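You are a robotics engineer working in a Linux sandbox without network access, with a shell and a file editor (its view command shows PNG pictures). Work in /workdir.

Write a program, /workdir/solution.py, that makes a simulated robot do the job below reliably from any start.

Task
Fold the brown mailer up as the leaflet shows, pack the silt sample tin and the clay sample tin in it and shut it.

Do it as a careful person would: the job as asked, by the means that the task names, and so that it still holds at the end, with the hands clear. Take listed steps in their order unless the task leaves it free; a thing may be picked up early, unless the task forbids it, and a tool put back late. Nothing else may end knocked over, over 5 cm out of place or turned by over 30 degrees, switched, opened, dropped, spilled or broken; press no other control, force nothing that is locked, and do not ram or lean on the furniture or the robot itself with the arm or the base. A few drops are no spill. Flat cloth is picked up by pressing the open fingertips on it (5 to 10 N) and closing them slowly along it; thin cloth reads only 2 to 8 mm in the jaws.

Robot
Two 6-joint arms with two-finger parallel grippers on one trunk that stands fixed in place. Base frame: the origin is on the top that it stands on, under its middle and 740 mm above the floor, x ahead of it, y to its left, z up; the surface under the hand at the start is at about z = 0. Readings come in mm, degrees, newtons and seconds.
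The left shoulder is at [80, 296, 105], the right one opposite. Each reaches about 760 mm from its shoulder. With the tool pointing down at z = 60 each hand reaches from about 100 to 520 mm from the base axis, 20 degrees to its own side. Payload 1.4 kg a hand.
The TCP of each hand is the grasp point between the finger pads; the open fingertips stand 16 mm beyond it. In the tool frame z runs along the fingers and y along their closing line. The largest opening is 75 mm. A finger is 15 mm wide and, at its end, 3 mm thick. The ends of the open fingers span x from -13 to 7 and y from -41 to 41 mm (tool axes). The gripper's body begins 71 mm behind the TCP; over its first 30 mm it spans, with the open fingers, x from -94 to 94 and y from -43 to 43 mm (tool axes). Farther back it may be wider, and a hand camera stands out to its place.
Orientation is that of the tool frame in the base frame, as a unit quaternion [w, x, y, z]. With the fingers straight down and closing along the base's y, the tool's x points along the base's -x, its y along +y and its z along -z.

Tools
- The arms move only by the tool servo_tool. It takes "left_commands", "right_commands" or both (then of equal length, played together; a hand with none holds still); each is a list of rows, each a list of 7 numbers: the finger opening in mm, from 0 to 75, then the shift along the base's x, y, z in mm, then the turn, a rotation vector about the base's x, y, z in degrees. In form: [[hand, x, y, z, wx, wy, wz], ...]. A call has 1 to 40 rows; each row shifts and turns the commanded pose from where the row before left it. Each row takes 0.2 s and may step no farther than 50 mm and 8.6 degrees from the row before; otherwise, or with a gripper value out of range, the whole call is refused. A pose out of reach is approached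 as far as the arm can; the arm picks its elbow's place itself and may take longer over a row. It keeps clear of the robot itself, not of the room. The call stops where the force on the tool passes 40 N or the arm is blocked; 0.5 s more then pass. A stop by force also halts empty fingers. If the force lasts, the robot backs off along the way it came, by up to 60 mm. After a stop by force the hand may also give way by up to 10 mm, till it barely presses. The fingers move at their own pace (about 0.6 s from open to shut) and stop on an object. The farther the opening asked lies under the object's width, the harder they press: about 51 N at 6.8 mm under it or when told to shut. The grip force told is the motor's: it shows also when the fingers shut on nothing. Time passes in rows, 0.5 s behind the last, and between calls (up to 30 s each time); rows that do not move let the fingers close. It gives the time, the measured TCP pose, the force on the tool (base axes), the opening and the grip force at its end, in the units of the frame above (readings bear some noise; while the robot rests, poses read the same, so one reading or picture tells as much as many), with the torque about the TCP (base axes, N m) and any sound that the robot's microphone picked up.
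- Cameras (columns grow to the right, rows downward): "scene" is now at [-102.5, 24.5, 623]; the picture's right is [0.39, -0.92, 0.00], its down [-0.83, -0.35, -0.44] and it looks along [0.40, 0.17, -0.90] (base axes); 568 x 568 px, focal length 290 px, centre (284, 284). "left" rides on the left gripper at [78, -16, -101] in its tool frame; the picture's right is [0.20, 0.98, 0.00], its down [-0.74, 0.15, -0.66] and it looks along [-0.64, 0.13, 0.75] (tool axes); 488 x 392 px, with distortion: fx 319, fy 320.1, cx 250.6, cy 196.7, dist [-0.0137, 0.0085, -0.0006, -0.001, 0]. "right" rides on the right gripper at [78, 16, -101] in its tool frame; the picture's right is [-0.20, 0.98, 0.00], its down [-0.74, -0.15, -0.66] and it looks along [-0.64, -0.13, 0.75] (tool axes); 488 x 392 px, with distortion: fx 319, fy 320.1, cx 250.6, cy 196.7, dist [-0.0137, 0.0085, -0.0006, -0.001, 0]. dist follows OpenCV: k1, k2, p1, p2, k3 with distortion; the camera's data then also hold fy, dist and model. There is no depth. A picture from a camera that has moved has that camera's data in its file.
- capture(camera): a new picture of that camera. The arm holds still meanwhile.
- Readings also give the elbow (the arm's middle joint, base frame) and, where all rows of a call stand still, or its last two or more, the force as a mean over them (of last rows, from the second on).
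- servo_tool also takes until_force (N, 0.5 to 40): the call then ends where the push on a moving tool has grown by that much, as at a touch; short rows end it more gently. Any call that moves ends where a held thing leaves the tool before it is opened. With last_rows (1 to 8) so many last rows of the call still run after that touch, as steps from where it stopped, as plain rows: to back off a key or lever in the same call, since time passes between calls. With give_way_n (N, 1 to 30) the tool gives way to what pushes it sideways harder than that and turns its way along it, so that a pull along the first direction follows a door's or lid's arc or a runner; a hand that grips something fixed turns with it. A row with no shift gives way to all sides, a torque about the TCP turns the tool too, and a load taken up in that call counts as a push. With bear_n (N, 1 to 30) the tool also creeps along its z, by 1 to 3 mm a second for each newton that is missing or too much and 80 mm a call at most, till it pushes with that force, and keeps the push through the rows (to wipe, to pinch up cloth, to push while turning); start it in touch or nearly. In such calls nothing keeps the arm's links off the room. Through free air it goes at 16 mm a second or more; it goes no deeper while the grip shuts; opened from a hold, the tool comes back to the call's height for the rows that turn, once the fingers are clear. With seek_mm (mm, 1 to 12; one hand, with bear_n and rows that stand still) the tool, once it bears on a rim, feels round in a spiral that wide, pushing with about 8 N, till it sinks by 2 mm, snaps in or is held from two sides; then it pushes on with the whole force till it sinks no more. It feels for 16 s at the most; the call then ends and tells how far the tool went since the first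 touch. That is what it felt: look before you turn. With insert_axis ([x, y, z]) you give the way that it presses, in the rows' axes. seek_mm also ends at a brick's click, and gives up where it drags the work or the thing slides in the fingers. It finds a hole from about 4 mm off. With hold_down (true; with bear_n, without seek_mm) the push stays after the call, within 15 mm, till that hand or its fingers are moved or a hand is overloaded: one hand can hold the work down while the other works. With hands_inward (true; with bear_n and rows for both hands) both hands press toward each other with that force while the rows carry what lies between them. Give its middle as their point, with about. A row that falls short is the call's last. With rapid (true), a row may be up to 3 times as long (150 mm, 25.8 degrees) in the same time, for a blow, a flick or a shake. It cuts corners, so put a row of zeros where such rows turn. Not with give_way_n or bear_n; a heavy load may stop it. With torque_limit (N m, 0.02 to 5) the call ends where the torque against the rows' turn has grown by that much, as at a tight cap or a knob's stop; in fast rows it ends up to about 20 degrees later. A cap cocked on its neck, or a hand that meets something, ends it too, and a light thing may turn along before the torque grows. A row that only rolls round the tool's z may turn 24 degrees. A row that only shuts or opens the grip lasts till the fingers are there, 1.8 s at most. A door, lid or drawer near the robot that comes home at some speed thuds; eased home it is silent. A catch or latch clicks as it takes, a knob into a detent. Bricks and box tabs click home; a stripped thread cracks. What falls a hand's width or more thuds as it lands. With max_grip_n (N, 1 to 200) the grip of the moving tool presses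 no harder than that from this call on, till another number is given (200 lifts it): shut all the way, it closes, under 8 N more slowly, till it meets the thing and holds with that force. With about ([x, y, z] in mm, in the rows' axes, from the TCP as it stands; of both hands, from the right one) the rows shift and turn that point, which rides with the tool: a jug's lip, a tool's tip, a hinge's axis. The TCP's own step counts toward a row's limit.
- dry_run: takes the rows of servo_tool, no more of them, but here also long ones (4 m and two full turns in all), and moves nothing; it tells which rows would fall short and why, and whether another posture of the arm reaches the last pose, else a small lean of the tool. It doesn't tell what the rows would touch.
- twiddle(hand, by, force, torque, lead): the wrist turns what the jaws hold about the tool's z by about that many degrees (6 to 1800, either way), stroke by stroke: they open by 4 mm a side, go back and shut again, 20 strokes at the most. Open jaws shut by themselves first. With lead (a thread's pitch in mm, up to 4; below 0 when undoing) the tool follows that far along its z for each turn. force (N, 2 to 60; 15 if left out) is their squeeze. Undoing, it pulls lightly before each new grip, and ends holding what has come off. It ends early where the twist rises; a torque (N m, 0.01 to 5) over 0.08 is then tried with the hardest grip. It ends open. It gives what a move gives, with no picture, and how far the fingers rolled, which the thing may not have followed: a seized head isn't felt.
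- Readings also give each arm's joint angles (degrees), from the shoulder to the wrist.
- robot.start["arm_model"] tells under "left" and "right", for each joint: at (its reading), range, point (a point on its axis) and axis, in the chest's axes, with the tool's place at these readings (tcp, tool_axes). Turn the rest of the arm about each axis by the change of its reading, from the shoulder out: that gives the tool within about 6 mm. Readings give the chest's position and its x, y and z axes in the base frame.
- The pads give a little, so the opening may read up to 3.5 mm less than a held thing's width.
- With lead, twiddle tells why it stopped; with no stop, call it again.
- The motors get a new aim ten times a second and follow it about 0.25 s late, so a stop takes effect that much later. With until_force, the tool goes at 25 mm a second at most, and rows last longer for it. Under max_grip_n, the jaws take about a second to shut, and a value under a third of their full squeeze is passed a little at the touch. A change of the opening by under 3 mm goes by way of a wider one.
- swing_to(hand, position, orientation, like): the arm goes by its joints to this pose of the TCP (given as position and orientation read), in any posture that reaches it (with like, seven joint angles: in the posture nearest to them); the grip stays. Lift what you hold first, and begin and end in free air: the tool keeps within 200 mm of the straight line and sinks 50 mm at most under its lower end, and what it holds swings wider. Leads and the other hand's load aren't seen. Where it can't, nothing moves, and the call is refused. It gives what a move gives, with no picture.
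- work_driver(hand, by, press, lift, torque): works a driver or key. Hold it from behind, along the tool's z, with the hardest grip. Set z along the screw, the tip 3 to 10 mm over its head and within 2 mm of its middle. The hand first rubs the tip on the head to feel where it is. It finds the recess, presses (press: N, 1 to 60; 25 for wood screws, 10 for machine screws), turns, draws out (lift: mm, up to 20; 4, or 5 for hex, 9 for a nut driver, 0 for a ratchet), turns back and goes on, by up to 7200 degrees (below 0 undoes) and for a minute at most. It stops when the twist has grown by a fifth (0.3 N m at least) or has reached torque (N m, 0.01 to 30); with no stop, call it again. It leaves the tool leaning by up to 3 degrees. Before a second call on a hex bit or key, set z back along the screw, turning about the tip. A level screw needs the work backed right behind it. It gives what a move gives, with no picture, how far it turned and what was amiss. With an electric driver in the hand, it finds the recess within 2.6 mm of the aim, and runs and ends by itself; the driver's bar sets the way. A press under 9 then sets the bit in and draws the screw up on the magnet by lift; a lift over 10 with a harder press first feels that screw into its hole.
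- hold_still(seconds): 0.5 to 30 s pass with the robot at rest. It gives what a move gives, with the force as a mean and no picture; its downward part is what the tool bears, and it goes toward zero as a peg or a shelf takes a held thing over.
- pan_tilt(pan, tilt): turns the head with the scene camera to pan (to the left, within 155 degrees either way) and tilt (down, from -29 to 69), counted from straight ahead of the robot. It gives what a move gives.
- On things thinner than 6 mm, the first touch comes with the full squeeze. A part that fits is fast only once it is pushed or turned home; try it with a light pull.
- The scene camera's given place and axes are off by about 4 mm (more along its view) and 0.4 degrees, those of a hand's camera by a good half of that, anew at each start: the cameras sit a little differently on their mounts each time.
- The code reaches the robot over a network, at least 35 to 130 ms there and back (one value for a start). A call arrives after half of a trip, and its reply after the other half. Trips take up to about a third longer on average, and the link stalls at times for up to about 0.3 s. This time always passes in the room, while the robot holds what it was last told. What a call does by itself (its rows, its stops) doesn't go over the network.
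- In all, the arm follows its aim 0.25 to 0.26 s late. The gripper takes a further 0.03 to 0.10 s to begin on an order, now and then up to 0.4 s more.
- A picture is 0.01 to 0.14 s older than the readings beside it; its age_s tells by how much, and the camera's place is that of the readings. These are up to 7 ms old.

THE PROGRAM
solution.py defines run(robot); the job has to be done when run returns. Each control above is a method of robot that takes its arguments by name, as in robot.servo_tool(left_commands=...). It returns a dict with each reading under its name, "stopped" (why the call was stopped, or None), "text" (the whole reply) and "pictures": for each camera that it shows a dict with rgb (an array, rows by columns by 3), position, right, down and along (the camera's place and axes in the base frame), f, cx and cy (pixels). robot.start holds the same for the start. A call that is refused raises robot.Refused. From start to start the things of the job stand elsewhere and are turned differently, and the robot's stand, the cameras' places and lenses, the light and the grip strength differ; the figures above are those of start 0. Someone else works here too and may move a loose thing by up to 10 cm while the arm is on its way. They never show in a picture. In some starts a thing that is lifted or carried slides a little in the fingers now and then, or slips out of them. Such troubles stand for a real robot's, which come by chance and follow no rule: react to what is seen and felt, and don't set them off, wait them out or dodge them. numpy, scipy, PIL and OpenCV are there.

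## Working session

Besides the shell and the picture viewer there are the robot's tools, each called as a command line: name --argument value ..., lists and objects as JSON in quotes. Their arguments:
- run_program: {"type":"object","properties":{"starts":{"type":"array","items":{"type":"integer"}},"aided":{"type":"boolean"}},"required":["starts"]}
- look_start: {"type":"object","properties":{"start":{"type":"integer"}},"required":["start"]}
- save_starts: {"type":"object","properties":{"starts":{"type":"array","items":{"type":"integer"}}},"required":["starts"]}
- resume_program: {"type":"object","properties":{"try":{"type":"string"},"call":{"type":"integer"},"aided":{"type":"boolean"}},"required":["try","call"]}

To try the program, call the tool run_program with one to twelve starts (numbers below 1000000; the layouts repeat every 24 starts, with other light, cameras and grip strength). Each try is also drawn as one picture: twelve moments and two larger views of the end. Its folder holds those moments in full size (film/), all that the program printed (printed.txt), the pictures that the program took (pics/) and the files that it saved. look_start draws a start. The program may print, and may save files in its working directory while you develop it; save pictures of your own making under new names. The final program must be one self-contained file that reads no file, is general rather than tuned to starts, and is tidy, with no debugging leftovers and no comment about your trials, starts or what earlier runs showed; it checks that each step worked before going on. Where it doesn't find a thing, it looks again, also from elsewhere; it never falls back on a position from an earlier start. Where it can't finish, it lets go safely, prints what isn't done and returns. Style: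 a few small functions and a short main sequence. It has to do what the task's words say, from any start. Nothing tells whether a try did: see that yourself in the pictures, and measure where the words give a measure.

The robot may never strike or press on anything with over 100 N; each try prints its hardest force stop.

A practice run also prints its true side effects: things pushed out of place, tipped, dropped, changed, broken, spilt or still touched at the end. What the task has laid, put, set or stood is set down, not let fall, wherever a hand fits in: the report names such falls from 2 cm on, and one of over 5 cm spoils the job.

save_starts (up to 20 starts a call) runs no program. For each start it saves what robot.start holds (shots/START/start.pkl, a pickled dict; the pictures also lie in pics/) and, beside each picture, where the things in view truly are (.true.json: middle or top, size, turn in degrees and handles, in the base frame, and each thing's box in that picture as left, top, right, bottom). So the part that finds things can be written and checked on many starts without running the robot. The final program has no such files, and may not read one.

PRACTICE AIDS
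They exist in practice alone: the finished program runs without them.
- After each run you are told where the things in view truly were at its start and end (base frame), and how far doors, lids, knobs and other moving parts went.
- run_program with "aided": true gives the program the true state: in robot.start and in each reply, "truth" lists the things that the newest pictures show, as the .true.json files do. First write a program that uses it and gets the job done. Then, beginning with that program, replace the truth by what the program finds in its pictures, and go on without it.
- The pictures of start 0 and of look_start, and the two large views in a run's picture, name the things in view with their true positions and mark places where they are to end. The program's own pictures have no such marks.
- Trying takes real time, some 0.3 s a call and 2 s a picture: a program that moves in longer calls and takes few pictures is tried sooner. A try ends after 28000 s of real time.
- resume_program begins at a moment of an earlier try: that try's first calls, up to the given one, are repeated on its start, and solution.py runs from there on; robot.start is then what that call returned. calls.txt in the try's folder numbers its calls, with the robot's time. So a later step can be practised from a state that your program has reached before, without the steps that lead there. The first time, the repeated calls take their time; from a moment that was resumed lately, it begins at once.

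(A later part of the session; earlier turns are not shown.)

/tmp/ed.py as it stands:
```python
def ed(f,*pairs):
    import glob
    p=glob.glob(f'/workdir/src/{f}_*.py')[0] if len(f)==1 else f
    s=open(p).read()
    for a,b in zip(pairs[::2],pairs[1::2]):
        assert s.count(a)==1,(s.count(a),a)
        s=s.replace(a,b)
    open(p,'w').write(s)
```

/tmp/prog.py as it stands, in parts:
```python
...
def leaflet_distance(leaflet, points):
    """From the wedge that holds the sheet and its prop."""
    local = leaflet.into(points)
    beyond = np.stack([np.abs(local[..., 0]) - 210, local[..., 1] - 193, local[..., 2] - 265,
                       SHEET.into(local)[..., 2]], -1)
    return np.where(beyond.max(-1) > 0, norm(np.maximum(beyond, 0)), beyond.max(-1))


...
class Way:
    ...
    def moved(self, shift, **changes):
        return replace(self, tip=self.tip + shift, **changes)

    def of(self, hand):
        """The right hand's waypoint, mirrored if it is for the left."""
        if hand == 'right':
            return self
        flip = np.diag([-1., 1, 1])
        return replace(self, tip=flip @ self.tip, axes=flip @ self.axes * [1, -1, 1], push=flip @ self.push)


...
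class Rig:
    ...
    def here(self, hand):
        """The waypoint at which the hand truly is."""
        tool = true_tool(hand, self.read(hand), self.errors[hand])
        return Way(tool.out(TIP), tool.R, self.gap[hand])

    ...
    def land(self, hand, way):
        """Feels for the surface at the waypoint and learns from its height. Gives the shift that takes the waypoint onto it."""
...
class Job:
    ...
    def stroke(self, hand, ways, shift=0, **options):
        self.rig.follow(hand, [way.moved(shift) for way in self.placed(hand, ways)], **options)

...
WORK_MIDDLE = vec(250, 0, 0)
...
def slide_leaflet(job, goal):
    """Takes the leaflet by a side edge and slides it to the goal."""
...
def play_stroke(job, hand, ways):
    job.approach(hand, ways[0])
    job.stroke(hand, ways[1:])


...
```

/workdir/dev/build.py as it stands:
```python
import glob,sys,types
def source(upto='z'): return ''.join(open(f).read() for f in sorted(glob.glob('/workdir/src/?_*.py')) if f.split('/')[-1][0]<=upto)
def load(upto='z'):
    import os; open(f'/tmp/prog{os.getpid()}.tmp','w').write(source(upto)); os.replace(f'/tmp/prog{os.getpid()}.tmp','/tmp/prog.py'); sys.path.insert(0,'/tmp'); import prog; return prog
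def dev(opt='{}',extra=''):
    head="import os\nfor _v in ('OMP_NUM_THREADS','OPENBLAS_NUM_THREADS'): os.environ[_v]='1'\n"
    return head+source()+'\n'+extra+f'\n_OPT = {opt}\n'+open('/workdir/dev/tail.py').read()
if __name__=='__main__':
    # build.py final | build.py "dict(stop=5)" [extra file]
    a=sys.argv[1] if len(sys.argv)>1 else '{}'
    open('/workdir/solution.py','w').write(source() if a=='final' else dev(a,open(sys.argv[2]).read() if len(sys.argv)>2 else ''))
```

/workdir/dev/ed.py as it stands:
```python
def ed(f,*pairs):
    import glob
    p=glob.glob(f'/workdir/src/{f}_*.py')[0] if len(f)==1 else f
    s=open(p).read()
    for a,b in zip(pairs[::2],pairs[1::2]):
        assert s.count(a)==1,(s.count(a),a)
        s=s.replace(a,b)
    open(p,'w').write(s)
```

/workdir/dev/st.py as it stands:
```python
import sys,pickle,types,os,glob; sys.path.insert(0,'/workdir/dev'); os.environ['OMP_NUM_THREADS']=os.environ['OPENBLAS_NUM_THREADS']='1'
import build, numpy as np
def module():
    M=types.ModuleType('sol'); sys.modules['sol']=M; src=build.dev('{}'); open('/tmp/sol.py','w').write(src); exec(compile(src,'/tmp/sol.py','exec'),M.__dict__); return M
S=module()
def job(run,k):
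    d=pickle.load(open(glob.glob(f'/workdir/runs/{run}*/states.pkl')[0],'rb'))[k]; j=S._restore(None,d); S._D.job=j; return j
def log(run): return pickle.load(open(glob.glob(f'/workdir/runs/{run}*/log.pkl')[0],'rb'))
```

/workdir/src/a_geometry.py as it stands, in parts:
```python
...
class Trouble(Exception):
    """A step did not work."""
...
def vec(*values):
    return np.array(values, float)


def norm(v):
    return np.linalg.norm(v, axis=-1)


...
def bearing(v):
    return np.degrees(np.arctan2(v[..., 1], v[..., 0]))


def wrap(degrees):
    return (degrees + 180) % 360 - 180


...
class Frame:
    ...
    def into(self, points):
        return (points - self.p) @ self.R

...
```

```bash
cd /workdir; for s in 101 115 104 100 97 98 118 117; do echo "--- $s"; awk '/== 9 /,/== done 10/' runs/091_start$s/trace.txt | grep "stroke play_stroke<push_ear" | cut -c1-190 | sed 's/stroke play_stroke<push_ear<fold_ears//' ; done
```

```text
--- 101
482   r [87.5 24.8 28.6] F[-1.  -0.4 -0.1] g0.0 front=91 back=85 lfea=-37 lbea=-28 rfea=-37 rbea=92 rwi=21 @185,27,-92
492   r [51.8 44.3 36.2] F[-1.5  1.1  0.3] g0.0 front=91 back=77 lfea=-37 lbea=-28 rfea=-37 rbea=162 rwi=21 @225,34,-92
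498   r [ 61.9 -35.1  35. ] F[0.1 0.3 0.5] g0.0 front=91 back=77 lfea=-37 lbea=-28 rfea=156 rbea=97 rwi=21 @225,34,-92
528   l [-85.2  22.8  24.1] F[ 0.6 -2.7  0.4] g0.0 front=90 back=83 lfea=-37 lbea=92 rfea=93 rbea=97 rwi=-6 @188,-32,-89
538   l [-51.6  42.7  31.4] F[1.  0.2 0.1] g0.0 front=90 back=73 lfea=-37 lbea=158 rfea=93 rbea=97 rwi=-6 @227,-40,-88
544   l [-59.  -37.1  31.1] F[1.1 0.2 0.1] g0.0 front=90 back=74 lfea=160 lbea=94 rfea=93 rbea=97 rwi=-6 @227,-40,-88
--- 115
510   r [84.9 22.1 26.6] F[-1.  -0.1 -0.7] g0.0 front=90 back=84 lfea=-31 lbea=-33 rfea=-30 rbea=92 rwi=21 @179,26,-92
520   r [52.  41.2 32.2] F[-0.1 -0.2 -0.3] g0.0 front=90 back=78 lfea=-31 lbea=-33 rfea=-30 rbea=157 rwi=21 @220,34,-92
526   r [ 61.7 -38.8  31.4] F[-2.1  0.8  0.9] g0.0 front=90 back=78 lfea=-31 lbea=-33 rfea=165 rbea=94 rwi=22 @220,34,-92
556   l [-85.6  22.9  25.8] F[ 1.2 -2.3 -0.3] g0.0 front=91 back=84 lfea=-31 lbea=91 rfea=99 rbea=94 rwi=-6 @178,-31,-89
566   l [-53.2  43.6  32.7] F[ 2.3  1.4 -0.7] g0.0 front=91 back=73 lfea=-31 lbea=157 rfea=98 rbea=94 rwi=-6 @215,-38,-88
572   l [-61.1 -35.8  31.1] F[-0.2  0.6 -1. ] g0.0 front=91 back=74 lfea=-31 lbea=94 rfea=98 rbea=94 rwi=-6 @216,-38,-89
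--- 104
569   r [86.5 24.3 26.7] F[-0.8 -2.5  0.7] g0.0 front=91 back=83 lfea=-41 lbea=-27 rfea=-41 rbea=90 rwi=26 @182,30,-91
579   r [55.  42.  31.7] F[-0.6  1.9 -0.2] g0.0 front=91 back=76 lfea=-41 lbea=-26 rfea=-41 rbea=160 rwi=26 @221,36,-91
585   r [ 60.9 -36.9  31.1] F[-0.2 -0.5  0.6] g0.0 front=91 back=77 lfea=-41 lbea=-26 rfea=156 rbea=95 rwi=26 @221,36,-91
615   l [-86.6  20.5  25.4] F[-0.4 -3.   0.8] g0.0 front=91 back=82 lfea=-41 lbea=93 rfea=93 rbea=95 rwi=-6 @186,-30,-88
625   l [-53.1  41.3  31.8] F[1.7 1.1 0.1] g0.0 front=91 back=71 lfea=-41 lbea=154 rfea=93 rbea=95 rwi=-6 @228,-38,-88
631   l [-61.9 -39.1  29.5] F[1.6 0.7 0.5] g0.0 front=91 back=73 lfea=160 lbea=92 rfea=93 rbea=95 rwi=-6 @227,-37,-88
--- 100
450   r [84.6 26.2 27.7] F[-0.8 -1.3 -0.9] g0.0 front=92 back=80 lfea=-42 rfea=-42 rbea=94 rwi=30 @189,28,-92
460   r [52.6 46.  32.5] F[-0.3  0.8 -0.7] g0.0 front=90 back=67 lfea=-42 rfea=-42 rbea=160 rwi=30 @230,36,-92
466   r [ 54.8 -32.5  33.9] F[-0.3  0.4  0.5] g0.0 front=90 back=67 lfea=-42 rfea=150 rbea=95 rwi=30 @230,36,-92
496   l [-87.9  23.3  24.6] F[ 1.  -2.4  1.1] g0.0 front=90 back=78 lfea=-42 lbea=91 rfea=89 rbea=95 rwi=-4 @195,-29,-89
506   l [-56.4  43.1  31.5] F[1.8 0.5 0.2] g0.0 front=90 back=66 lfea=-42 lbea=149 rfea=89 rbea=95 rwi=-4 @236,-38,-89
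512   l [-62.7 -36.4  31. ] F[ 1.2  0.5 -0.2] g0.0 front=90 back=68 lfea=-42 lbea=89 rfea=89 rbea=95 rwi=-4 @236,-38,-89
--- 97
446   r [87.2 26.3 27.6] F[-1.3 -2.2  0.3] g0.0 front=91 back=81 lfea=-38 lbea=-6 rfea=-38 rbea=90 rwi=17 @188,33,-91
456   r [56.8 44.5 32.5] F[-0.3  0.3  1.1] g0.0 front=90 back=70 lfea=-38 lbea=-6 rfea=-38 rbea=154 rwi=17 @226,37,-92
462   r [ 58.6 -33.8  35.4] F[-0.4  0.5  0.6] g0.0 front=90 back=70 lfea=-38 lbea=-6 rfea=-38 rbea=92 rwi=17 @227,36,-92
492   l [-87.   23.2  27.7] F[ 0.2  0.6 -1.2] g0.0 front=91 back=79 lfea=-38 lbea=93 rfea=-38 rbea=92 rwi=-10 @192,-24,-88
502   l [-54.5  44.6  33.3] F[1.8 0.9 0.2] g0.0 front=90 back=68 lfea=-38 lbea=155 rfea=-38 rbea=92 rwi=-10 @231,-30,-87
508   l [-60.2 -36.   32.9] F[0.4 0.7 0. ] g0.0 front=90 back=68 lfea=155 lbea=92 rfea=-38 rbea=92 rwi=-10 @231,-30,-87
--- 98
351   r [87.4 24.1 26. ] F[-1.1 -2.2  0.6] g0.0 front=90 back=86 lfea=-30 lbea=-25 rfea=-30 rbea=91 rwi=27 @180,28,-92
361   r [53.7 44.  34.3] F[-1.   0.9 -0.3] g0.0 front=90 back=75 lfea=-30 lbea=-25 rfea=-30 rbea=159 rwi=27 @222,36,-92
367   r [ 62.8 -35.5  33.5] F[-0.4 -0.  -0.9] g0.0 front=90 back=76 lfea=-30 lbea=-25 rfea=168 rbea=95 rwi=27 @222,36,-92
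397   l [-86.3  20.9  26.2] F[ 0.6 -2.7  0.9] g0.0 front=90 back=83 lfea=-30 lbea=91 rfea=100 rbea=95 rwi=-4 @181,-31,-89
407   l [-55.1  41.3  31.3] F[2.2 1.4 0.3] g0.0 front=90 back=73 lfea=-30 lbea=152 rfea=100 rbea=95 rwi=-4 @222,-38,-88
413   l [-62.1 -37.9  31.1] F[ 1.2  0.6 -0.2] g0.0 front=90 back=74 lfea=160 lbea=91 rfea=100 rbea=95 rwi=-4 @222,-37,-88
--- 118
532   r [85.6 21.3 26.8] F[-1.3 -2.   1.5] g0.0 front=91 back=85 lfea=-39 lbea=-35 rfea=-38 rbea=94 rwi=23 @189,28,-93
542   r [52.7 41.5 33.2] F[-1.3  0.9  0.9] g0.0 front=90 back=79 lfea=-39 lbea=-35 rfea=-38 rbea=160 rwi=23 @230,36,-93
548   r [ 61.  -38.1  31.1] F[-0.  -2.2 -0.9] g0.0 front=90 back=80 lfea=-39 lbea=-35 rfea=166 rbea=96 rwi=23 @230,36,-93
578   l [-87.7  24.   25.5] F[ 1.8 -0.5 -0.7] g0.0 front=91 back=83 lfea=-39 lbea=90 rfea=98 rbea=96 rwi=-6 @187,-27,-89 tilt2
588   l [-54.1  43.6  32.7] F[ 1.  -0.2 -0.5] g0.0 front=91 back=73 lfea=-39 lbea=158 rfea=98 rbea=96 rwi=-6 @225,-36,-88
594   l [-59.8 -33.1  33.6] F[-0.6 -0.6 -0.5] g0.0 front=91 back=75 lfea=-39 lbea=94 rfea=98 rbea=95 rwi=-6 @225,-36,-88
--- 117
390   r [86.4 20.  26.3] F[-0.8 -0.5 -1. ] g0.0 front=90 back=84 lfea=-32 lbea=-30 rfea=-32 rbea=92 rwi=22 @187,27,-92
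400   r [52.8 39.  32.7] F[-1.   0.7 -1. ] g0.0 front=91 back=78 lfea=-32 lbea=-30 rfea=-32 rbea=155 rwi=22 @227,33,-92
406   r [ 61.3 -38.9  31.5] F[-2.3 -0.4  0.4] g0.0 front=91 back=78 lfea=-32 lbea=-30 rfea=162 rbea=93 rwi=22 @227,32,-92
436   l [-84.5  23.9  25.3] F[ 0.6 -1.8  0.6] g0.0 front=92 back=85 lfea=-32 lbea=94 rfea=96 rbea=92 rwi=-6 @183,-33,-89
446   l [-49.5  43.5  31.3] F[ 1.3  0.1 -0.5] g0.0 front=91 back=74 lfea=-32 lbea=161 rfea=96 rbea=92 rwi=-6 @222,-41,-89
452   l [-58.4 -35.3  30. ] F[ 2.   0.9 -0.8] g0.0 front=91 back=74 lfea=-32 lbea=96 rfea=96 rbea=92 rwi=-6 @223,-40,-89
```

```bash
cd /workdir; awk '/== 8 /,/== done 8/' runs/091_start115/trace.txt | cut -c1-260 | head -40; echo; grep -B8 -A4 "TROUBLE" runs/091_start104/trace.txt | cut -c1-330 | head -24; echo; grep -B12 -A8 "TROUBLE" runs/091_start118/trace.txt | cut -c1-260 | head -40; echo;  awk '/== 15 /,/== done 15/' runs/091_start117/trace.txt | cut -c1-260 | head -40
```

```text
440 == 8 raising the back wall
443   look 0.97 err [4.2 5.3 0.5] back 43  approach<take_hold<raise_back<persist
444  stroke take_hold<raise_back<persist r [ 30.2 -54.8  30.4] F[ 0.1  0.7 -1.2] g2.3 front=90 back=44 lfea=-31 rfea=-31 rwi=28 @221,-32,-90
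445  stroke carry<raise_back<persist r [ 31.4 -52.8  30.6] F[ 3.7 -1.3 -9.4] g2.3 front=89 back=44 lfea=-31 rfea=-31 rwi=28 @160,5,-90
446   look 0.90 err [4.6 4.2 0.4] back 43  carry<raise_back<persist
450   look 0.93 err [4.5 4.2 0.6] back 45  raise_back<persist
453   look 0.94 err [4.5 4.3 0.6] back 45  approach<pin_down<raise_back<persist
458   land l [ 0.4 -0.  -0.9]
459    ! pin<pin_down<raise_back<persist ['stopped in row 5 (left hand): the force on the tool passed its limit at 41 N (the readings are from after the stop); the commanded pose is now the measured one']
459 TROUBLE Trouble('stopped in row 5 (left hand): the force on the tool passed its limit at 41 N (the readings are from after the stop); the commanded pose is now the measured one') ['raise_back:1840', 'pin_down:1721', '_g:2096', 'pin:780', 'follow:737', 'pla
467   look 0.93 err [ 4.6  4.8 -0. ] back 45  withdraw<persist
470   look 0.86 err [ 4.2  4.6 -0.1] back 45  approach<take_hold<raise_back<persist
471  stroke take_hold<raise_back<persist r [ 25.4 -54.4  28.1] F[-1.5  0.2 -0.4] g2.3 front=89 back=44 lfea=-31 rfea=-31 rwi=28 @159,8,-90
472  stroke carry<raise_back<persist r [ 23.6 -53.3  28. ] F[ 1.4  0.3 -5.7] g2.3 front=89 back=44 lfea=-31 rfea=-31 rwi=28 @159,8,-90
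473   look 0.90 err [4.7 4.  0.1] back 45  carry<raise_back<persist
477   look 0.94 err [4.5 4.2 0.1] back 45  raise_back<persist
480   look 0.93 err [4.5 4.1 0.1] back 45  approach<pin_down<raise_back<persist
485   land l [-0.5 -0.7  0.3]
487   pin l [-157.5   10.6    0.2] F[  0.6   1.  -23.9] g0.0
490   look 0.93 err [4.5 4.7 0.2] back 45  approach<play_stroke<raise_back<persist
494  stroke play_stroke<raise_back<persist r [145.   87.4 131.5] F[ 0.6 -1.8 -1.1] g0.0 front=89 back=95 lfea=-31 lbea=-33 rfea=-30 rbea=-33 rwi=21 @159,8,-90
500   look 0.89 err [ 3.8  3.8 -0.1] back 95  check<raise_back<persist
500 == done 8 clock 837 cpu 2 front=78 back=95 lfea=-31 lbea=-33 rfea=-30 rbea=-33 rwi=21 @159,8,-90

200  push True 654 [-30. 275.] len 114 turn 17  @158,-176,-13
203   look 0.98 err [-1.   0.6 -0.1]   push_blank<lay_blank<persist
208   land l [-0.6  2.  -0.2]
211   look 0.96 err [-1.4  0.3 -0. ]   push_blank<lay_blank<persist
211  push True 594 [-124.8  135.7] len 32 turn -7  @168,-172,-19
214   look 0.93 err [ 1.8  0.  -0.1]   push_blank<lay_blank<persist
221   land l [-0.1  1.  -3.1]
222    ! push_blank<lay_blank<persist ["left hand out of reach, approached as far as the arm can: row 26 (row 26: the arm would meet the robot's body; short by 3.0 mm and 0.0 degrees)"]
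222 TROUBLE Trouble('an arm fell short') ['lay_blank:1461', '_g:2096', 'push_blank:1437', 'follow:737', 'play:722']  @174,-155,-26
227   look 0.98 err [ 2.  -0.2 -0.4]   withdraw<persist
230   look 0.97 err [ 1.2  0.3 -0.4]   push_blank<lay_blank<persist
235   land r [ 0.1  0.6 -0.9]
238   look 0.97 err [1.1 0.6 0.3]   push_blank<lay_blank<persist
--
415  stroke prise<prise_wing<lift_lid<pers r [107.3 169.2  30.2] F[-9.4  0.6 -3.8] g0.0 rwi=42 @104,-5,-96
416  stroke prise_wing<lift_lid<persist r [131.2 169.2  54.1] F[ 1.7 -1.8 -0.2] g0.0 rwi=16 @104,-5,-96
420   look 1.00 err [-0.3  0.7 -0.2]   approach<pin_down<lift_lid<persist
425   land l [ 1.2 -0.5  0.3]
426   pin l [-48.6  12.    2.4] F[  0.5   3.1 -18.8] g0.0
429   look 1.00 err [-0.1  1.8 -0.2]   approach<lift_lid<persist
434  stroke lift_lid<persist r [145.2 110.1 111.9] F[ 0.2 -1.1 -1. ] g0.0 back=13 rwi=28 @105,-6,-96
438   look 0.98 err [-1.2  1.8 -0.3] back 13  check<lift_lid<persist
438 TROUBLE Trouble('the back panel does not stay folded') ['lift_lid:1758', 'check:1709'] back=13 rwi=28 @105,-6,-96
442   look 0.99 err [-0.9  2.6 -0.4] back 13  withdraw<persist

76   look 1.00 err [-2.8  3.7 -0.2]   refit<learn_errors<persist
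76 == done 1 clock 100 cpu 17  @232,-369,-23
76 == 2 moving the tins aside
77   tins [131. -66.   0.] true [[132.0, -67.0, 12.0], [582.0, -493.0, 12.0]] note_tins<search_tins<clear_ta
80   tins true [[132.0, -67.0, 12.0], [582.0, -493.0, 12.0]] note_tins<search_tins<clear_ta
85   tins true [[132.0, -67.0, 12.0], [582.0, -493.0, 12.0]] note_tins<search_tins<clear_ta
90   tins true [[132.0, -67.0, 12.0], [582.0, -493.0, 12.0]] note_tins<search_tins<clear_ta
95   tins true [[132.0, -67.0, 12.0], [582.0, -493.0, 12.0]] note_tins<search_tins<clear_ta
100   tins true [[132.0, -67.0, 12.0], [582.0, -493.0, 12.0]] note_tins<search_tins<clear_ta
105   tins true [[132.0, -67.0, 12.0], [582.0, -493.0, 12.0]] note_tins<search_tins<clear_ta
110   tins true [[132.0, -67.0, 12.0], [582.0, -493.0, 12.0]] note_tins<search_tins<clear_ta
115   tins true [[132.0, -67.0, 12.0], [582.0, -493.0, 12.0]] note_tins<search_tins<clear_ta
115 TROUBLE Trouble('a sample tin is not seen') ['clear_table:1269', 'search_tins:1192']  @232,-369,-23
119   look 1.00 err [-2.8  3.7 -0.1]   withdraw<persist
120   tins [131. -66.   0.] true [[132.0, -67.0, 12.0], [582.0, -493.0, 12.0]] note_tins<search_tins<clear_ta
123   tins true [[132.0, -67.0, 12.0], [582.0, -493.0, 12.0]] note_tins<search_tins<clear_ta
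128   tins true [[132.0, -67.0, 12.0], [582.0, -493.0, 12.0]] note_tins<search_tins<clear_ta
133   tins true [[132.0, -67.0, 12.0], [582.0, -493.0, 12.0]] note_tins<search_tins<clear_ta
138   tins true [[132.0, -67.0, 12.0], [582.0, -493.0, 12.0]] note_tins<search_tins<clear_ta
143   tins true [[132.0, -67.0, 12.0], [582.0, -493.0, 12.0]] note_tins<search_tins<clear_ta
148   tins true [[132.0, -67.0, 12.0], [582.0, -493.0, 12.0]] note_tins<search_tins<clear_ta
153   tins true [[132.0, -67.0, 12.0], [582.0, -493.0, 12.0]] note_tins<search_tins<clear_ta
158   tins true [[132.0, -67.0, 12.0], [582.0, -493.0, 12.0]] note_tins<search_tins<clear_ta
158 TROUBLE Trouble('a sample tin is not seen') ['clear_table:1269', 'search_tins:1192']  @232,-369,-23
162   look 1.00 err [-2.8  3.7 -0.1]   withdraw<persist
163   tins [131. -66.   0.] true [[132.0, -67.0, 12.0], [582.0, -493.0, 12.0]] note_tins<search_tins<clear_ta
166   tins true [[132.0, -67.0, 12.0], [582.0, -493.0, 12.0]] note_tins<search_tins<clear_ta
171   tins true [[132.0, -67.0, 12.0], [582.0, -493.0, 12.0]] note_tins<search_tins<clear_ta
176   tins true [[132.0, -67.0, 12.0], [582.0, -493.0, 12.0]] note_tins<search_tins<clear_ta
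181   tins true [[132.0, -67.0, 12.0], [582.0, -493.0, 12.0]] note_tins<search_tins<clear_ta
186   tins true [[132.0, -67.0, 12.0], [582.0, -493.0, 12.0]] note_tins<search_tins<clear_ta
191   tins true [[132.0, -67.0, 12.0], [582.0, -493.0, 12.0]] note_tins<search_tins<clear_ta
196   tins true [[132.0, -67.0, 12.0], [582.0, -493.0, 12.0]] note_tins<search_tins<clear_ta
201   tins [ 576. -484.    0.] true [[132.0, -67.0, 12.0], [582.0, -493.0, 12.0]] note_tins<search_tins<clear_ta
206   tins [127. -70.   0.] true [[132.0, -67.0, 12.0], [582.0, -493.0, 12.0]] note_tins<pick_up<move_aside<c
209  pick_up left [131. -66.   6.] True 45.5
217   tins [225. 370.   0.] true [[231.0, 374.0, 12.0], [582.0, -493.0, 12.0]] note_tins<search_tins<clear_ta
217 == done 2 clock 256 cpu 8  @232,-369,-23
217 == 3 moving the leaflet aside
218   leaflet (array([478.1, -62.3,   0. ]), -46) true [[487.0, -66.0, 133.0], -45.0, 0]

609 == 15 folding the left wing
612   look 0.97 err [-2.7  2.2 -1.2] back 93  approach<take_hold<fold_lid<persist
613  stroke take_hold<fold_lid<persist r [ 41.9 -55.5  28.6] F[-1.9  1.4 -1. ] g2.2 front=90 back=87 lid=7 flap=64 lfea=90 lbea=90 lwa=90 lri=80 lli=99 rfea=90 rbea=90 rwi=95 rwa=90 rri=80 rli=100 @216,45,-86
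614  stroke carry<fold_lid<persist r [ 41.9 -55.2  27.4] F[  1.    2.3 -16.5] g2.2 front=90 back=87 lid=7 flap=64 lfea=90 lbea=90 lwa=90 lri=80 lli=99 rfea=90 rbea=90 rwi=95 rwa=90 rri=80 rli=100 @217,-47,-94
615   look 0.98 err [-2.7  3.9 -0.8] back 93  carry<fold_lid<persist
618   look 0.98 err [-2.6  3.9 -0.7] back 93  approach<play_stroke<fold_lid<persist
621  stroke play_stroke<fold_lid<persist l [-126.2   33.6  120.7] F[-1.2  0.6  1.4] g43.7 front=91 back=91 lid=11 flap=64 lfea=90 lbea=90 lwi=17 lwa=90 lri=80 lli=99 rfea=90 rbea=90 rwi=95 rwa=90 rri=80 rli=100 @210,-45,-90
627   look 0.77 err [-2.4  2.3  0.2] back 93 {'flap': 66} check<fold_lid<persist
628   look 0.83 err [-2.5  2.3 -0.1] back 93 {'left wing': 30} check<fold_lid<persist
628 TROUBLE Trouble('the left wing panel does not stay folded') ['fold_lid:1973', 'check:1709'] front=91 back=91 lid=7 flap=53 lfea=90 lbea=90 lwi=17 lwa=90 lri=80 lli=99 rfea=90 rbea=90 rwi=94 rwa=90 rri=80 rli=100 @211,-45,-91
629   look 0.83 err [-2.4  2.4 -0. ] back 93  withdraw<persist
632   look 0.86 err [-2.3  5.2  0.3] back 93  approach<take_hold<fold_lid<persist
633  stroke take_hold<fold_lid<persist r [ 40.6 -55.9  28.4] F[-2.1  2.3 -2.3] g2.2 front=91 back=91 lid=7 flap=53 lfea=90 lbea=90 lwi=17 lwa=90 lri=80 lli=99 rfea=90 rbea=90 rwi=94 rwa=90 rri=80 rli=100 @209,-45,-91
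634  stroke carry<fold_lid<persist r [ 43.  -57.6  27.4] F[  1.3   1.  -15.3] g2.2 front=91 back=91 lid=7 flap=53 lfea=90 lbea=90 lwi=17 lwa=90 lri=80 lli=99 rfea=90 rbea=90 rwi=94 rwa=90 rri=80 rli=100 @214,-50,-93
635   look 0.88 err [-2.9  3.8 -0.9] back 93  carry<fold_lid<persist
638   look 0.88 err [-2.8  3.9 -0.8] back 93  approach<play_stroke<fold_lid<persist
641  stroke play_stroke<fold_lid<persist l [-125.4   35.1  120.5] F[-0.6 -0.6  2. ] g44.3 front=91 back=90 lid=7 flap=53 lfea=90 lbea=90 lwi=96 lwa=90 lri=80 lli=99 rfea=90 rbea=90 rwi=94 rwa=90 rri=80 rli=100 @214,-50,-94
647   look 0.93 err [-2.1  2.3  0. ] back 93 {'flap': 66} check<fold_lid<persist
648   look 0.92 err [-2.1  2.3  0. ] back 93 {'left wing': 96} check<fold_lid<persist
648 == done 15 clock 1292 cpu 6 front=91 back=90 lid=7 flap=53 lfea=90 lbea=90 lwi=96 lwa=90 lri=80 lli=99 rfea=90 rbea=90 rwi=94 rwa=90 rri=80 rli=100 @214,-50,-94
```

```bash
cd /workdir; awk '/== 3 /,/== done 3/' runs/091_start118/trace.txt | cut -c1-260 | head -30; awk '/== 17 /,/== done 17/' runs/091_start118/trace.txt | cut -c1-260 | head -40; echo;  awk '/== 14 /,/== done 14/' runs/091_start117/trace.txt | cut -c1-260 | head -40
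```

```text
217 == 3 moving the leaflet aside
218   leaflet (array([478.1, -62.3,   0. ]), -46) true [[487.0, -66.0, 133.0], -45.0, 0]
226   leaflet (array([ 605.2, -219.5,    0. ]), -47) true [[614.0, -230.0, 133.0], -49.0, 0]
234   leaflet (array([ 602.2, -222.5,    0. ]), -47) true [[613.0, -235.0, 133.0], -49.0, 0]
242   leaflet (array([ 608.2, -228.5,    0. ]), -47) true [[616.0, -239.0, 133.0], -49.0, 0]
247 TROUBLE Trouble('the leaflet does not slide') ['make_room:1320', 'slide_leaflet:1312']  @232,-369,-23
251   look 1.00 err [-2.8  3.6 -0.1]   withdraw<persist
251 == done 3 clock 328 cpu 4  @232,-369,-23
781 == 17 putting the leaflet back
784   look 0.91 err [-3.8 -0.1  0.7] back 92  approach<play_stroke<put_leaflet_back<pe
785  stroke play_stroke<put_leaflet_back<p r [-2.6  6.5 88.4] F[0.4 0.  0.4] g60.2 front=89 back=91 lid=90 flap=89 lfea=90 lbea=90 lwi=97 lwa=90 lri=82 lli=97 rfea=90 rbea=90 rwi=97 rwa=90 rri=83 rli=97 @213,-43,-94
788   leaflet (array([ 602.2, -222.5,    0. ]), -47) true [[617.0, -235.0, 133.0], -49.0, 0]
796   leaflet (array([491.2, -72.5,   0. ]), -47) true [[501.0, -77.0, 133.0], -46.0, 0]
796 == done 17 clock 1470 cpu 2 front=89 back=91 lid=90 flap=89 lfea=90 lbea=90 lwi=97 lwa=90 lri=82 lli=97 rfea=90 rbea=90 rwi=97 rwa=90 rri=83 rli=97 @213,-43,-94

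581 == 14 folding the flap and right wing
584   look 0.86 err [-2.5 -0.2 -0.4] back 93  approach<take_hold<fold_lid<persist
585  stroke take_hold<fold_lid<persist l [-41.1 -55.6  28.3] F[-0.5  1.2 -0.4] g2.5 front=90 back=85 lid=7 flap=21 lfea=90 lbea=90 lwa=90 lri=80 lli=99 rfea=90 rbea=90 rwi=-6 rwa=90 rri=80 rli=100 @224,1,-116
586  stroke carry<fold_lid<persist l [-43.6 -55.9  26.8] F[  0.6  -0.9 -15. ] g2.5 front=90 back=85 lid=7 flap=21 lfea=90 lbea=90 lwa=90 lri=80 lli=99 rfea=90 rbea=90 rwi=-6 rwa=90 rri=80 rli=100 @216,46,-87
587   look 0.82 err [-3.2  0.1  1.5] back 93  carry<fold_lid<persist
590   look 0.82 err [-3.3  0.1  1.5] back 93  approach<play_stroke<fold_lid<persist
593  stroke play_stroke<fold_lid<persist r [111.5  43.3 171.8] F[ 1.3  0.6 -1.5] g23.9 front=90 back=83 lid=7 flap=65 lfea=90 lbea=90 lwa=90 lri=80 lli=99 rfea=90 rbea=90 rwi=-6 rwa=90 rri=80 rli=100 @218,46,-85
596   look 0.96 err [-2.5  1.   0.9] back 93  approach<play_stroke<fold_lid<persist
599   look 0.96 err [-2.5  0.8  1. ] back 93  approach<play_stroke<fold_lid<persist
602  stroke play_stroke<fold_lid<persist r [125.9  35.9 120.5] F[1.1 1.9 0.1] g44.6 front=90 back=87 lid=7 flap=64 lfea=90 lbea=90 lwa=90 lri=80 lli=99 rfea=90 rbea=90 rwi=95 rwa=90 rri=80 rli=100 @218,46,-85
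608   look 0.89 err [-2.4  1.2 -0.8] back 93 {'flap': 66} check<fold_lid<persist
609   look 0.90 err [-2.3  1.2 -0.8] back 93 {'right wing': 96} check<fold_lid<persist
609 == done 14 clock 1198 cpu 3 front=90 back=87 lid=7 flap=64 lfea=90 lbea=90 lwa=90 lri=80 lli=99 rfea=90 rbea=90 rwi=95 rwa=90 rri=80 rli=100 @218,46,-85
```

```bash
cd /workdir; awk '/== 11 /,/== done 13/' runs/091_start117/trace.txt | grep -v "^[0-9]*    !" | sed 's/lfea=[0-9-]* //;s/lbea=[0-9-]* //;s/rfea=[0-9-]* //;s/rbea=[0-9-]* //' | cut -c1-200 | head -70
```

```text
466 == 11 locking the right side
469   look 1.00 err [-3.9  1.8 -0.2] back 93  approach<take_hold<roll_side_in<lock_sid
472   look 1.00 err [-3.5  1.6 -0.1] back 93  approach<take_hold<roll_side_in<lock_sid
473  stroke take_hold<roll_side_in<lock_si r [ 25.8 -58.3  29.7] F[-1.8  2.6  0.2] g2.5 front=89 back=86 lid=8 flap=25 rwi=-6 @278,16,-80
474  stroke carry<roll_side_in<lock_side<p r [ 22.1 -54.9  29.1] F[ 0.1 -0.9 -8.9] g2.5 front=89 back=86 lid=8 flap=25 rwi=-6 @229,0,-63
475   look 0.99 err [-3.3  2.4 -0.4] back 93  carry<roll_side_in<lock_side<persist
478  stroke roll_side_in<lock_side<persist r [ 24.5 -56.4  29.3] F[-4.4  1.5 -6.3] g2.5 front=89 back=82 lid=8 flap=24 rwi=-6 rwa=32 @228,0,-63
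482   look 0.81 err [-2.3  1.9  0.2] back 93  approach<roll_side_in<lock_side<persist
485   look 0.95 err [-1.9  1.   0.3] back 93  approach<take_hold<roll_side_in<lock_sid
486  stroke take_hold<roll_side_in<lock_si l [-39.1 -53.9  27. ] F[ 1.5  0.6 -0.7] g2.2 front=90 back=82 lid=8 flap=24 rwi=-6 rwa=32 @227,0,-64
487  stroke roll_side_in<lock_side<persist l [-40.7 -53.3  25.1] F[  0.9  -0.3 -20.1] g2.2 front=90 back=82 lid=8 flap=24 rwi=-6 rwa=32 @227,-1,-64
490   look 0.82 err [-2.5  1.9  0.4] back 93  approach<play_stroke<roll_side_in<lock_s
491  stroke play_stroke<roll_side_in<lock_ r [83.6 -5.2 75.8] F[-3.   0.4 -1.2] g41.9 front=90 back=82 lid=8 flap=24 rwi=-6 rwa=91 rri=50 rli=11 @227,-1,-64
493  stroke roll_side_in<lock_side<persist r [79.4  0.1 15.5] F[ 0.8 -0.9 -2. ] g21.1 front=91 back=85 lid=8 flap=24 rwi=-6 rwa=89 rri=84 rli=82 @227,-1,-64
494  stroke roll_side_in<lock_side<persist r [85.9 -4.6 20.1] F[ 1.8 -3.3  5.5] g9.0 front=92 back=85 lid=8 flap=24 rwi=-6 rwa=90 rri=69 rli=111 @226,-3,-65
495  stroke roll_side_in<lock_side<persist r [85.7  2.3 12.5] F[ -0.8   7.4 -11.7] g9.0 front=91 back=85 lid=8 flap=24 rwi=-6 rwa=90 rri=70 rli=110 @227,-1,-64
496  stroke roll_side_in<lock_side<persist r [84.2 -4.2 22.9] F[-1.7  1.3  0.8] g8.7 front=92 back=85 lid=8 flap=24 rwi=-6 rwa=90 rri=70 rli=110 @227,-1,-64
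497  stroke roll_side_in<lock_side<persist r [84.5  1.7 21.5] F[ 0.2  0.8 -8.4] g8.7 front=91 back=85 lid=8 flap=24 rwi=-6 rwa=90 rri=69 rli=111 @229,1,-62
498  stroke roll_side_in<lock_side<persist r [85.3 -6.7 19.2] F[ 0.8 -0.7  0. ] g9.0 front=91 back=85 lid=8 flap=24 rwi=-6 rwa=90 rri=68 rli=112 @227,-1,-63
499  stroke roll_side_in<lock_side<persist r [84.9  1.6 11.6] F[ -2.2  10.8 -21. ] g9.3 front=90 back=85 lid=8 flap=24 rwi=-6 rwa=90 rri=80 rli=100 @232,3,-62
501  stroke roll_side_in<lock_side<persist r [ 83.6 -29.7  69.6] F[-0.2 -0.4  1.7] g29.4 front=90 back=85 lid=8 flap=24 rwi=-6 rwa=90 rri=80 rli=99 @232,3,-62
508 == done 11 clock 980 cpu 4 front=90 back=85 lid=8 flap=24 rwi=-6 rwa=90 rri=80 rli=100 @232,3,-62
508 == 12 locking the left side
511   look 0.99 err [-3.2  1.7 -0.4] back 93  approach<take_hold<roll_side_in<lock_sid
512  stroke take_hold<roll_side_in<lock_si l [-25.9 -55.6  29.2] F[-0.5  0.1 -1.3] g2.5 front=90 back=85 lid=8 flap=24 rwi=-6 rwa=90 rri=80 rli=100 @230,2,-62
513  stroke carry<roll_side_in<lock_side<p l [-23.3 -56.5  28.9] F[ -2.5  -2.  -10.4] g2.5 front=90 back=85 lid=8 flap=24 rwi=-6 rwa=90 rri=80 rli=100 @225,-3,-116
514   look 0.98 err [-2.8  0.7  0.1] back 93  carry<roll_side_in<lock_side<persist
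517  stroke roll_side_in<lock_side<persist l [-25.9 -54.9  29.3] F[ 3.8  1.3 -6.7] g2.5 front=90 back=84 lid=6 flap=24 lwa=32 rwi=-6 rwa=90 rri=80 rli=100 @225,-3,-116
521   look 0.84 err [-3.2  1.2 -0. ] back 93  approach<roll_side_in<lock_side<persist
524   look 0.90 err [-2.4  3.6 -0.3] back 93  approach<take_hold<roll_side_in<lock_sid
525  stroke take_hold<roll_side_in<lock_si r [ 40.1 -54.7  29.1] F[-1.6  1.  -3. ] g2.5 front=90 back=84 lid=7 flap=21 lwa=32 rwi=-6 rwa=90 rri=80 rli=100 @224,-2,-117
526  stroke roll_side_in<lock_side<persist r [ 43.1 -55.4  25.9] F[ -3.7   0.9 -14.6] g2.5 front=90 back=84 lid=7 flap=21 lwa=32 rwi=-6 rwa=90 rri=80 rli=100 @224,-2,-117
529   look 0.77 err [-2.9  3.  -0.1] back 93  approach<play_stroke<roll_side_in<lock_s
530  stroke play_stroke<roll_side_in<lock_ l [-83.2  -3.5  73.4] F[ 3.   1.6 -1.3] g41.9 front=91 back=84 lid=7 flap=21 lwa=91 lri=52 lli=11 rwi=-6 rwa=90 rri=80 rli=100 @224,-2,-116
531  stroke roll_side_in<lock_side<persist l [-78.9   1.7  15.8] F[0.4 0.4 1.1] g20.8 front=91 back=85 lid=7 flap=21 lwa=89 lri=82 lli=84 rwi=-6 rwa=90 rri=80 rli=100 @224,-1,-116
532  stroke roll_side_in<lock_side<persist l [-85.3  -6.8  19.1] F[-0.6 -2.9  4.5] g9.3 front=91 back=85 lid=7 flap=21 lwa=90 lri=69 lli=111 rwi=-6 rwa=90 rri=80 rli=100 @222,2,-114
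534  stroke roll_side_in<lock_side<persist l [-85.3   2.5  10.1] F[ 1.7  2.9 -4.5] g9.0 front=91 back=85 lid=7 flap=21 lwa=90 lri=80 lli=100 rwi=-6 rwa=90 rri=80 rli=100 @225,0,-117
536  stroke roll_side_in<lock_side<persist l [-83.  -24.4  75.1] F[ 0.3 -0.3  2.2] g30.4 front=91 back=85 lid=7 flap=21 lwa=90 lri=80 lli=99 rwi=-6 rwa=90 rri=80 rli=100 @225,0,-116
543 == done 12 clock 1068 cpu 10 front=91 back=85 lid=7 flap=21 lwa=90 lri=80 lli=99 rwi=-6 rwa=90 rri=80 rli=100 @225,1,-116
543 == 13 packing the tins
544   look 0.81 err [-2.2  0.3 -0.8] back 93  pack_tins<persist
545   tins [ 404. -578.    0.] [212. 375.   0.] true [[217.0, 375.0, 12.0], [408.0, -582.0, 12.0]] note_tins<search_tins<pack_tin
548   tins [ 404. -576.    0.] true [[217.0, 375.0, 12.0], [408.0, -582.0, 12.0]] note_tins<pick_up<pack_tins<pe
551  pick_up right [ 404. -578.    6.] True 45.3
554   look 0.83 err [-2.2  0.6 -0.9] back 93  approach<put_in<pack_tins<persist
555  stroke put_in<pack_tins<persist r [-30.2  -4.2  78.6] F[-4.  -0.9  1.3] g45.3 front=91 back=85 lid=7 flap=21 lwa=90 lri=80 lli=99 rwi=-6 rwa=90 rri=80 rli=100 @225,1,-116
559  stroke put_in<pack_tins<persist r [187.8  -9.5  77.2] F[-0.2 -0.9  0.9] g56.1 front=91 back=85 lid=7 flap=21 lwa=90 lri=80 lli=99 rwi=-6 rwa=90 rri=80 rli=100 @225,1,-116
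562   look 0.81 err [-2.1  0.4 -0.9] back 93  pack_tins<persist
563   tins [233.  30.   0.] [212. 376.   0.] true [[217.0, 375.0, 12.0], [235.0, 28.0, 15.0]] note_tins<search_tins<pack_tin
566   tins [213. 375.   0.] true [[217.0, 375.0, 12.0], [235.0, 28.0, 15.0]] note_tins<pick_up<pack_tins<pe
569  pick_up left [212. 376.   6.] True 45.3
572   look 0.84 err [-2.2  0.4 -0.7] back 93  approach<put_in<pack_tins<persist
573  stroke put_in<pack_tins<persist l [25.5 -1.9 77.6] F[3.2 2.2 1.7] g45.3 front=91 back=85 lid=7 flap=21 lwa=90 lri=80 lli=99 rwi=-6 rwa=90 rri=80 rli=100 @225,1,-116
577  stroke put_in<pack_tins<persist l [-190.3  -12.7   78.6] F[-0.9 -2.2 -1.2] g56.4 front=91 back=85 lid=7 flap=21 lwa=90 lri=80 lli=99 rwi=-6 rwa=90 rri=80 rli=100 @225,1,-116
580   look 0.81 err [-2.2  0.3 -0.7] back 93  pack_tins<persist
581   tins [210. -19.   0.] [233.  29.   0.] true [[212.0, -22.0, 15.0], [235.0, 28.0, 15.0]] note_tins<search_tins<pack_tin
581 == done 13 clock 1128 cpu 3 front=91 back=85 lid=7 flap=21 lwa=90 lri=80 lli=99 rwi=-6 rwa=90 rri=80 rli=100 @225,1,-116
```

```bash
cd /workdir; awk '/== 10 /,/== done 10/' runs/091_start117/trace.txt | grep -v "^[0-9]*    !" | cut -c1-220 | tail -14; awk '/== 11 /,/== done 11/' runs/091_start117/trace.txt | head -5 | cut -c1-220; cd dev; cat > tt.py <<'EOF'
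import st, numpy as np
L=st.log('091_start117')
for e in L:
    if 452<=e['n']<=474:
        k=e['known']; m=k['brown mailer']
        print(e['n'],e['name'],e['where'][:50],m['centre'],m['yaw'],k['lid']['now'],k['tuck flap']['now'],k['back wall']['now'],np.round(e['state']['right_position']),np.round(e['state']['left_position']))
EOF
python3 tt.py
```

```text
446  stroke play_stroke<push_ear<fold_ears l [-49.5  43.5  31.3] F[ 1.3  0.1 -0.5] g0.0 front=91 back=74 lfea=-32 lbea=161 rfea=96 rbea=92 rwi=-6 @222,-41,-89
447  stroke push_ear<fold_ears<persist l [-104.6   24.9   56.4] F[-1.1  1.3  1.1] g0.0 front=91 back=74 lfea=-32 lbea=96 rfea=96 rbea=92 rwi=-6 @222,-41,-89
447  ear front=91 back=74 lfea=-32 lbea=96 rfea=96 rbea=92 rwi=-6 @222,-41,-89
450   look 1.00 err [-2.8  2.8  0.1] back 74  approach<play_stroke<push_ear<fold_ears<
452  stroke play_stroke<push_ear<fold_ears l [-58.4 -35.3  30. ] F[ 2.   0.9 -0.8] g0.0 front=91 back=74 lfea=-32 lbea=96 rfea=96 rbea=92 rwi=-6 @223,-40,-89
453  stroke push_ear<fold_ears<persist l [-107.8  -23.3   55.5] F[1.1 0.4 2. ] g0.0 front=91 back=74 lfea=-32 lbea=96 rfea=96 rbea=92 rwi=-6 @223,-40,-89
453  ear front=91 back=74 lfea=-32 lbea=96 rfea=96 rbea=92 rwi=-6 @223,-40,-89
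454   look 1.00 err [-3.3  2.2 -0.1] back 74  straighten<fold_ears<persist
457   look 1.00 err [-3.4  2.1 -0. ] back 74  approach<play_stroke<straighten<fold_ear
458  stroke play_stroke<straighten<fold_ea l [-159.3   93.2  201.6] F[-0.6 -0.1  0.7] g0.0 front=91 back=92 lfea=-32 lbea=96 rfea=96 rbea=92 rwi=-6 @223,-40,-89
459   look 1.00 err [-3.3  2.1 -0.1] back 93  straighten<fold_ears<persist
465   look 0.99 err [-2.8  2.6 -0.1] back 93 {'left back ear': 92} check<fold_ears<persist
466   look 0.99 err [-2.9  2.6 -0.1] back 93 {'left front ear': 90} check<fold_ears<persist
466 == done 10 clock 888 cpu 3 front=91 back=92 lfea=-32 lbea=96 rfea=96 rbea=92 rwi=-6 @221,-40,-89
466 == 11 locking the right side
469   look 1.00 err [-3.9  1.8 -0.2] back 93  approach<take_hold<roll_side_in<lock_sid
472   look 1.00 err [-3.5  1.6 -0.1] back 93  approach<take_hold<roll_side_in<lock_sid
473  stroke take_hold<roll_side_in<lock_si r [ 25.8 -58.3  29.7] F[-1.8  2.6  0.2] g2.5 front=89 back=86 lid=8 flap=25 lfea=96 lbea=96 rfea=96 rbea=92 rwi=-6 @278,16,-80
474  stroke carry<roll_side_in<lock_side<p r [ 22.1 -54.9  29.1] F[ 0.1 -0.9 -8.9] g2.5 front=89 back=86 lid=8 flap=25 lfea=96 lbea=96 rfea=96 rbea=92 rwi=-6 @229,0,-63
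452 hold_still stroke<play_stroke<push_ear<fold_ears<persist [223.0, -40.0, 2.0] -89.0 -0.4 0.1 74.1 [164. -81.  48.] [196.  27.  42.]
453 servo_tool stroke<push_ear<fold_ears<persist [223.0, -40.0, 2.0] -89.0 -0.4 0.1 74.1 [164. -81.  48.] [202.  76.  72.]
454 capture picture<picture<look<straighten<fold_ears<persist [223.0, -40.0, 2.0] -89.0 -0.4 0.1 74.1 [164. -81.  48.] [202.  76.  72.]
455 dry_run first_blocked<travel<reach<approach<play_stroke<st [223.0, -40.0, 2.0] -89.0 -0.4 0.1 74.1 [164. -81.  48.] [202.  76.  72.]
456 servo_tool travel<reach<approach<play_stroke<straighten<fold_ [223.0, -40.0, 2.0] -89.0 -0.4 0.1 74.1 [164. -81.  48.] [370.  69. 219.]
457 capture picture<picture<look<approach<play_stroke<straight [223.0, -40.0, 2.0] -89.0 -0.4 0.1 74.1 [164. -81.  48.] [370.  69. 219.]
458 servo_tool stroke<play_stroke<straighten<fold_ears<persist [223.0, -40.0, 2.0] -89.0 0.8 0.1 92.5 [164. -80.  48.] [316. 133. 210.]
459 capture picture<picture<look<straighten<fold_ears<persist [223.0, -40.0, 2.0] -89.0 0.8 0.1 92.5 [164. -80.  48.] [316. 133. 210.]
460 dry_run first_blocked<travel<park<release<fold_ears<persis [223.0, -40.0, 2.0] -89.0 0.8 0.1 92.5 [164. -80.  48.] [316. 133. 210.]
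461 servo_tool travel<park<release<fold_ears<persist [223.0, -40.0, 2.0] -89.0 0.8 0.1 92.5 [164. -80.  48.] [313. 245. 226.]
462 servo_tool let_go<release<fold_ears<persist [221.0, -40.0, 2.0] -89.0 0.8 0.1 92.4 [163. -96. 114.] [313. 245. 226.]
463 dry_run first_blocked<travel<park<release<fold_ears<persis [221.0, -40.0, 2.0] -89.0 0.8 0.1 92.4 [163. -96. 114.] [313. 245. 226.]
464 servo_tool travel<park<release<fold_ears<persist [221.0, -40.0, 2.0] -89.0 0.8 0.1 92.4 [ 307. -249.  229.] [313. 246. 226.]
465 capture picture<picture<look<check<fold_ears<persist [221.0, -40.0, 2.0] -89.0 0.8 0.1 92.4 [ 307. -249.  229.] [313. 246. 226.]
466 capture picture<picture<look<check<fold_ears<persist [221.0, -40.0, 2.0] -89.0 0.8 0.1 92.4 [ 307. -249.  229.] [313. 246. 226.]
467 dry_run first_blocked<travel<reach<approach<take_hold<roll [221.0, -40.0, 2.0] -89.0 0.8 0.1 92.4 [ 307. -249.  229.] [313. 246. 226.]
468 servo_tool travel<reach<approach<take_hold<roll_side_in<lock_ [282.0, 17.0, 2.0] -79.0 8.4 24.8 86.3 [151. -55. 104.] [314. 246. 227.]
469 capture picture<picture<look<approach<take_hold<roll_side_ [282.0, 17.0, 2.0] -79.0 8.4 24.8 86.3 [151. -55. 104.] [314. 246. 227.]
470 dry_run first_blocked<travel<reach<approach<take_hold<roll [282.0, 17.0, 2.0] -79.0 8.4 24.8 86.3 [151. -55. 104.] [314. 246. 227.]
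471 servo_tool travel<reach<approach<take_hold<roll_side_in<lock_ [282.0, 17.0, 2.0] -79.0 8.4 24.8 86.3 [216.  -9. 104.] [314. 246. 227.]
472 capture picture<picture<look<approach<take_hold<roll_side_ [282.0, 17.0, 2.0] -79.0 8.4 24.8 86.3 [216.  -9. 104.] [314. 246. 227.]
473 servo_tool stroke<take_hold<roll_side_in<lock_side<persist [278.0, 16.0, 2.0] -80.0 8.4 24.8 86.2 [224.  -8.  49.] [314. 246. 227.]
474 servo_tool stroke<carry<roll_side_in<lock_side<persist [229.0, 0.0, 2.0] -63.0 8.4 24.8 85.8 [183. -36.  49.] [314. 246. 227.]
```

```bash
cd /workdir/dev; cat > tt.py <<'EOF'
from ed import ed
ed('h', """def push_ear(job, hand, pushing, leaving):
    play_stroke(job, hand, pushing)
    behind = norm(job.mailer.frame.into(job.rig.here(hand).tip)[:2] - pushing[-1].of(hand).tip[:2])
    job.stroke(hand, leaving)
    if behind > 14:
        raise Trouble(f'a {hand} ear jams')
""", """def ear_angle(tip):
    \"\"\"About how far fingertips at this place in the mailer's frame have turned an ear.\"\"\"
    arm = np.abs(tip) * [1, -1, 0] - vec(85, -52.5, 0)
    return bearing(arm) + np.degrees(np.arcsin(7 / max(7, norm(arm))))


def push_ear(job, hand, pushing, leaving):
    play_stroke(job, hand, pushing)
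    behind = wrap(ear_angle(pushing[-1].tip) - ear_angle(job.mailer.frame.into(job.rig.here(hand).tip)))
    job.stroke(hand, leaving)
    if behind > 24:
        raise Trouble(f'a {hand} ear jams')
""")
ed('d', "way = way.moved(self.land(hand, way))\n        for _ in range(5):", "way = way.moved(self.land(hand, way) + Z * 1.5)\n        for _ in range(5):")
ed('f', "def slide_leaflet(job, goal):\n    \"\"\"Takes the leaflet by a side edge and slides it to the goal.\"\"\"", "def slide_leaflet(job, goal, slack):\n    \"\"\"Takes the leaflet by a side edge and slides it to within the slack of the goal.\"\"\"",
   "if norm(leaflet.p - goal.p) < 20:", "if norm(leaflet.p - goal.p) < slack:",
   "if leaflet_distance(frame, WORK_MIDDLE) > 195))", "if leaflet_distance(frame, WORK_MIDDLE) > 195), 45)")
ed('h', "slide_leaflet(job, job.leaflet_home)", "slide_leaflet(job, job.leaflet_home, 20)")
import st, numpy as np
S=st.S
for n,w in (('over',S.BACK_EAR_OVER),('home',S.BACK_EAR_HOME),('front',S.FRONT_EAR_HOME)): print(n,w[0][-1].tip,S.ear_angle(w[0][-1].tip))
for t,true in (((83.4,-41,21),144),((80.5,-40.6,0),144),((80.2,-39.8,0),143),((-80.4,-38.7,0),142),((61.9,-35.1,0),156),((54.8,-32.5,0),150),((87.5,24.8,0),92),((88.1,16.9,0),90),((-87.9,23.3,0),91),((51.8,44.3,0),162),((55.3,37.4,0),152),((-56.4,43.1,0),149),((117,-45,0),20)): print(t,true,round(S.ear_angle(np.array(t))))
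EOF
python3 tt.py; grep -n "def bearing" -A3 ../src/a_geometry.py
```

```text
over [86.5 20.9 25.3] 100.04162908530607
home [55.2 38.5 28.3] 167.08290099206633
front [ 58.9 -33.3  31.6] 156.03873062703454
(83.4, -41, 21) 144 135
(80.5, -40.6, 0) 144 144
(80.2, -39.8, 0) 143 142
(-80.4, -38.7, 0) 142 137
(61.9, -35.1, 0) 156 157
(54.8, -32.5, 0) 150 158
(87.5, 24.8, 0) 92 99
(88.1, 16.9, 0) 90 96
(-87.9, 23.3, 0) 91 98
(51.8, 44.3, 0) 162 178
(55.3, 37.4, 0) 152 165
(-56.4, 43.1, 0) 149 175
(117, -45, 0) 20 25
47:def bearing(v):
48-    return np.degrees(np.arctan2(v[..., 1], v[..., 0]))
49-
50-
```

```bash
cd /workdir/dev; python3 build.py "dict(tries=5)"; timeout 500 python3 mock2.py "dict(steps=lambda s:s,stop=16)" 22 | tail -3; grep -c "MOCK" /tmp/trace22.txt; grep "no route\|TROUBLE" /tmp/trace22.txt | head
```

```text
# 22 ALL OK 960.1999999999997 
   pics 107 cpu 37 pushes 5
6
```

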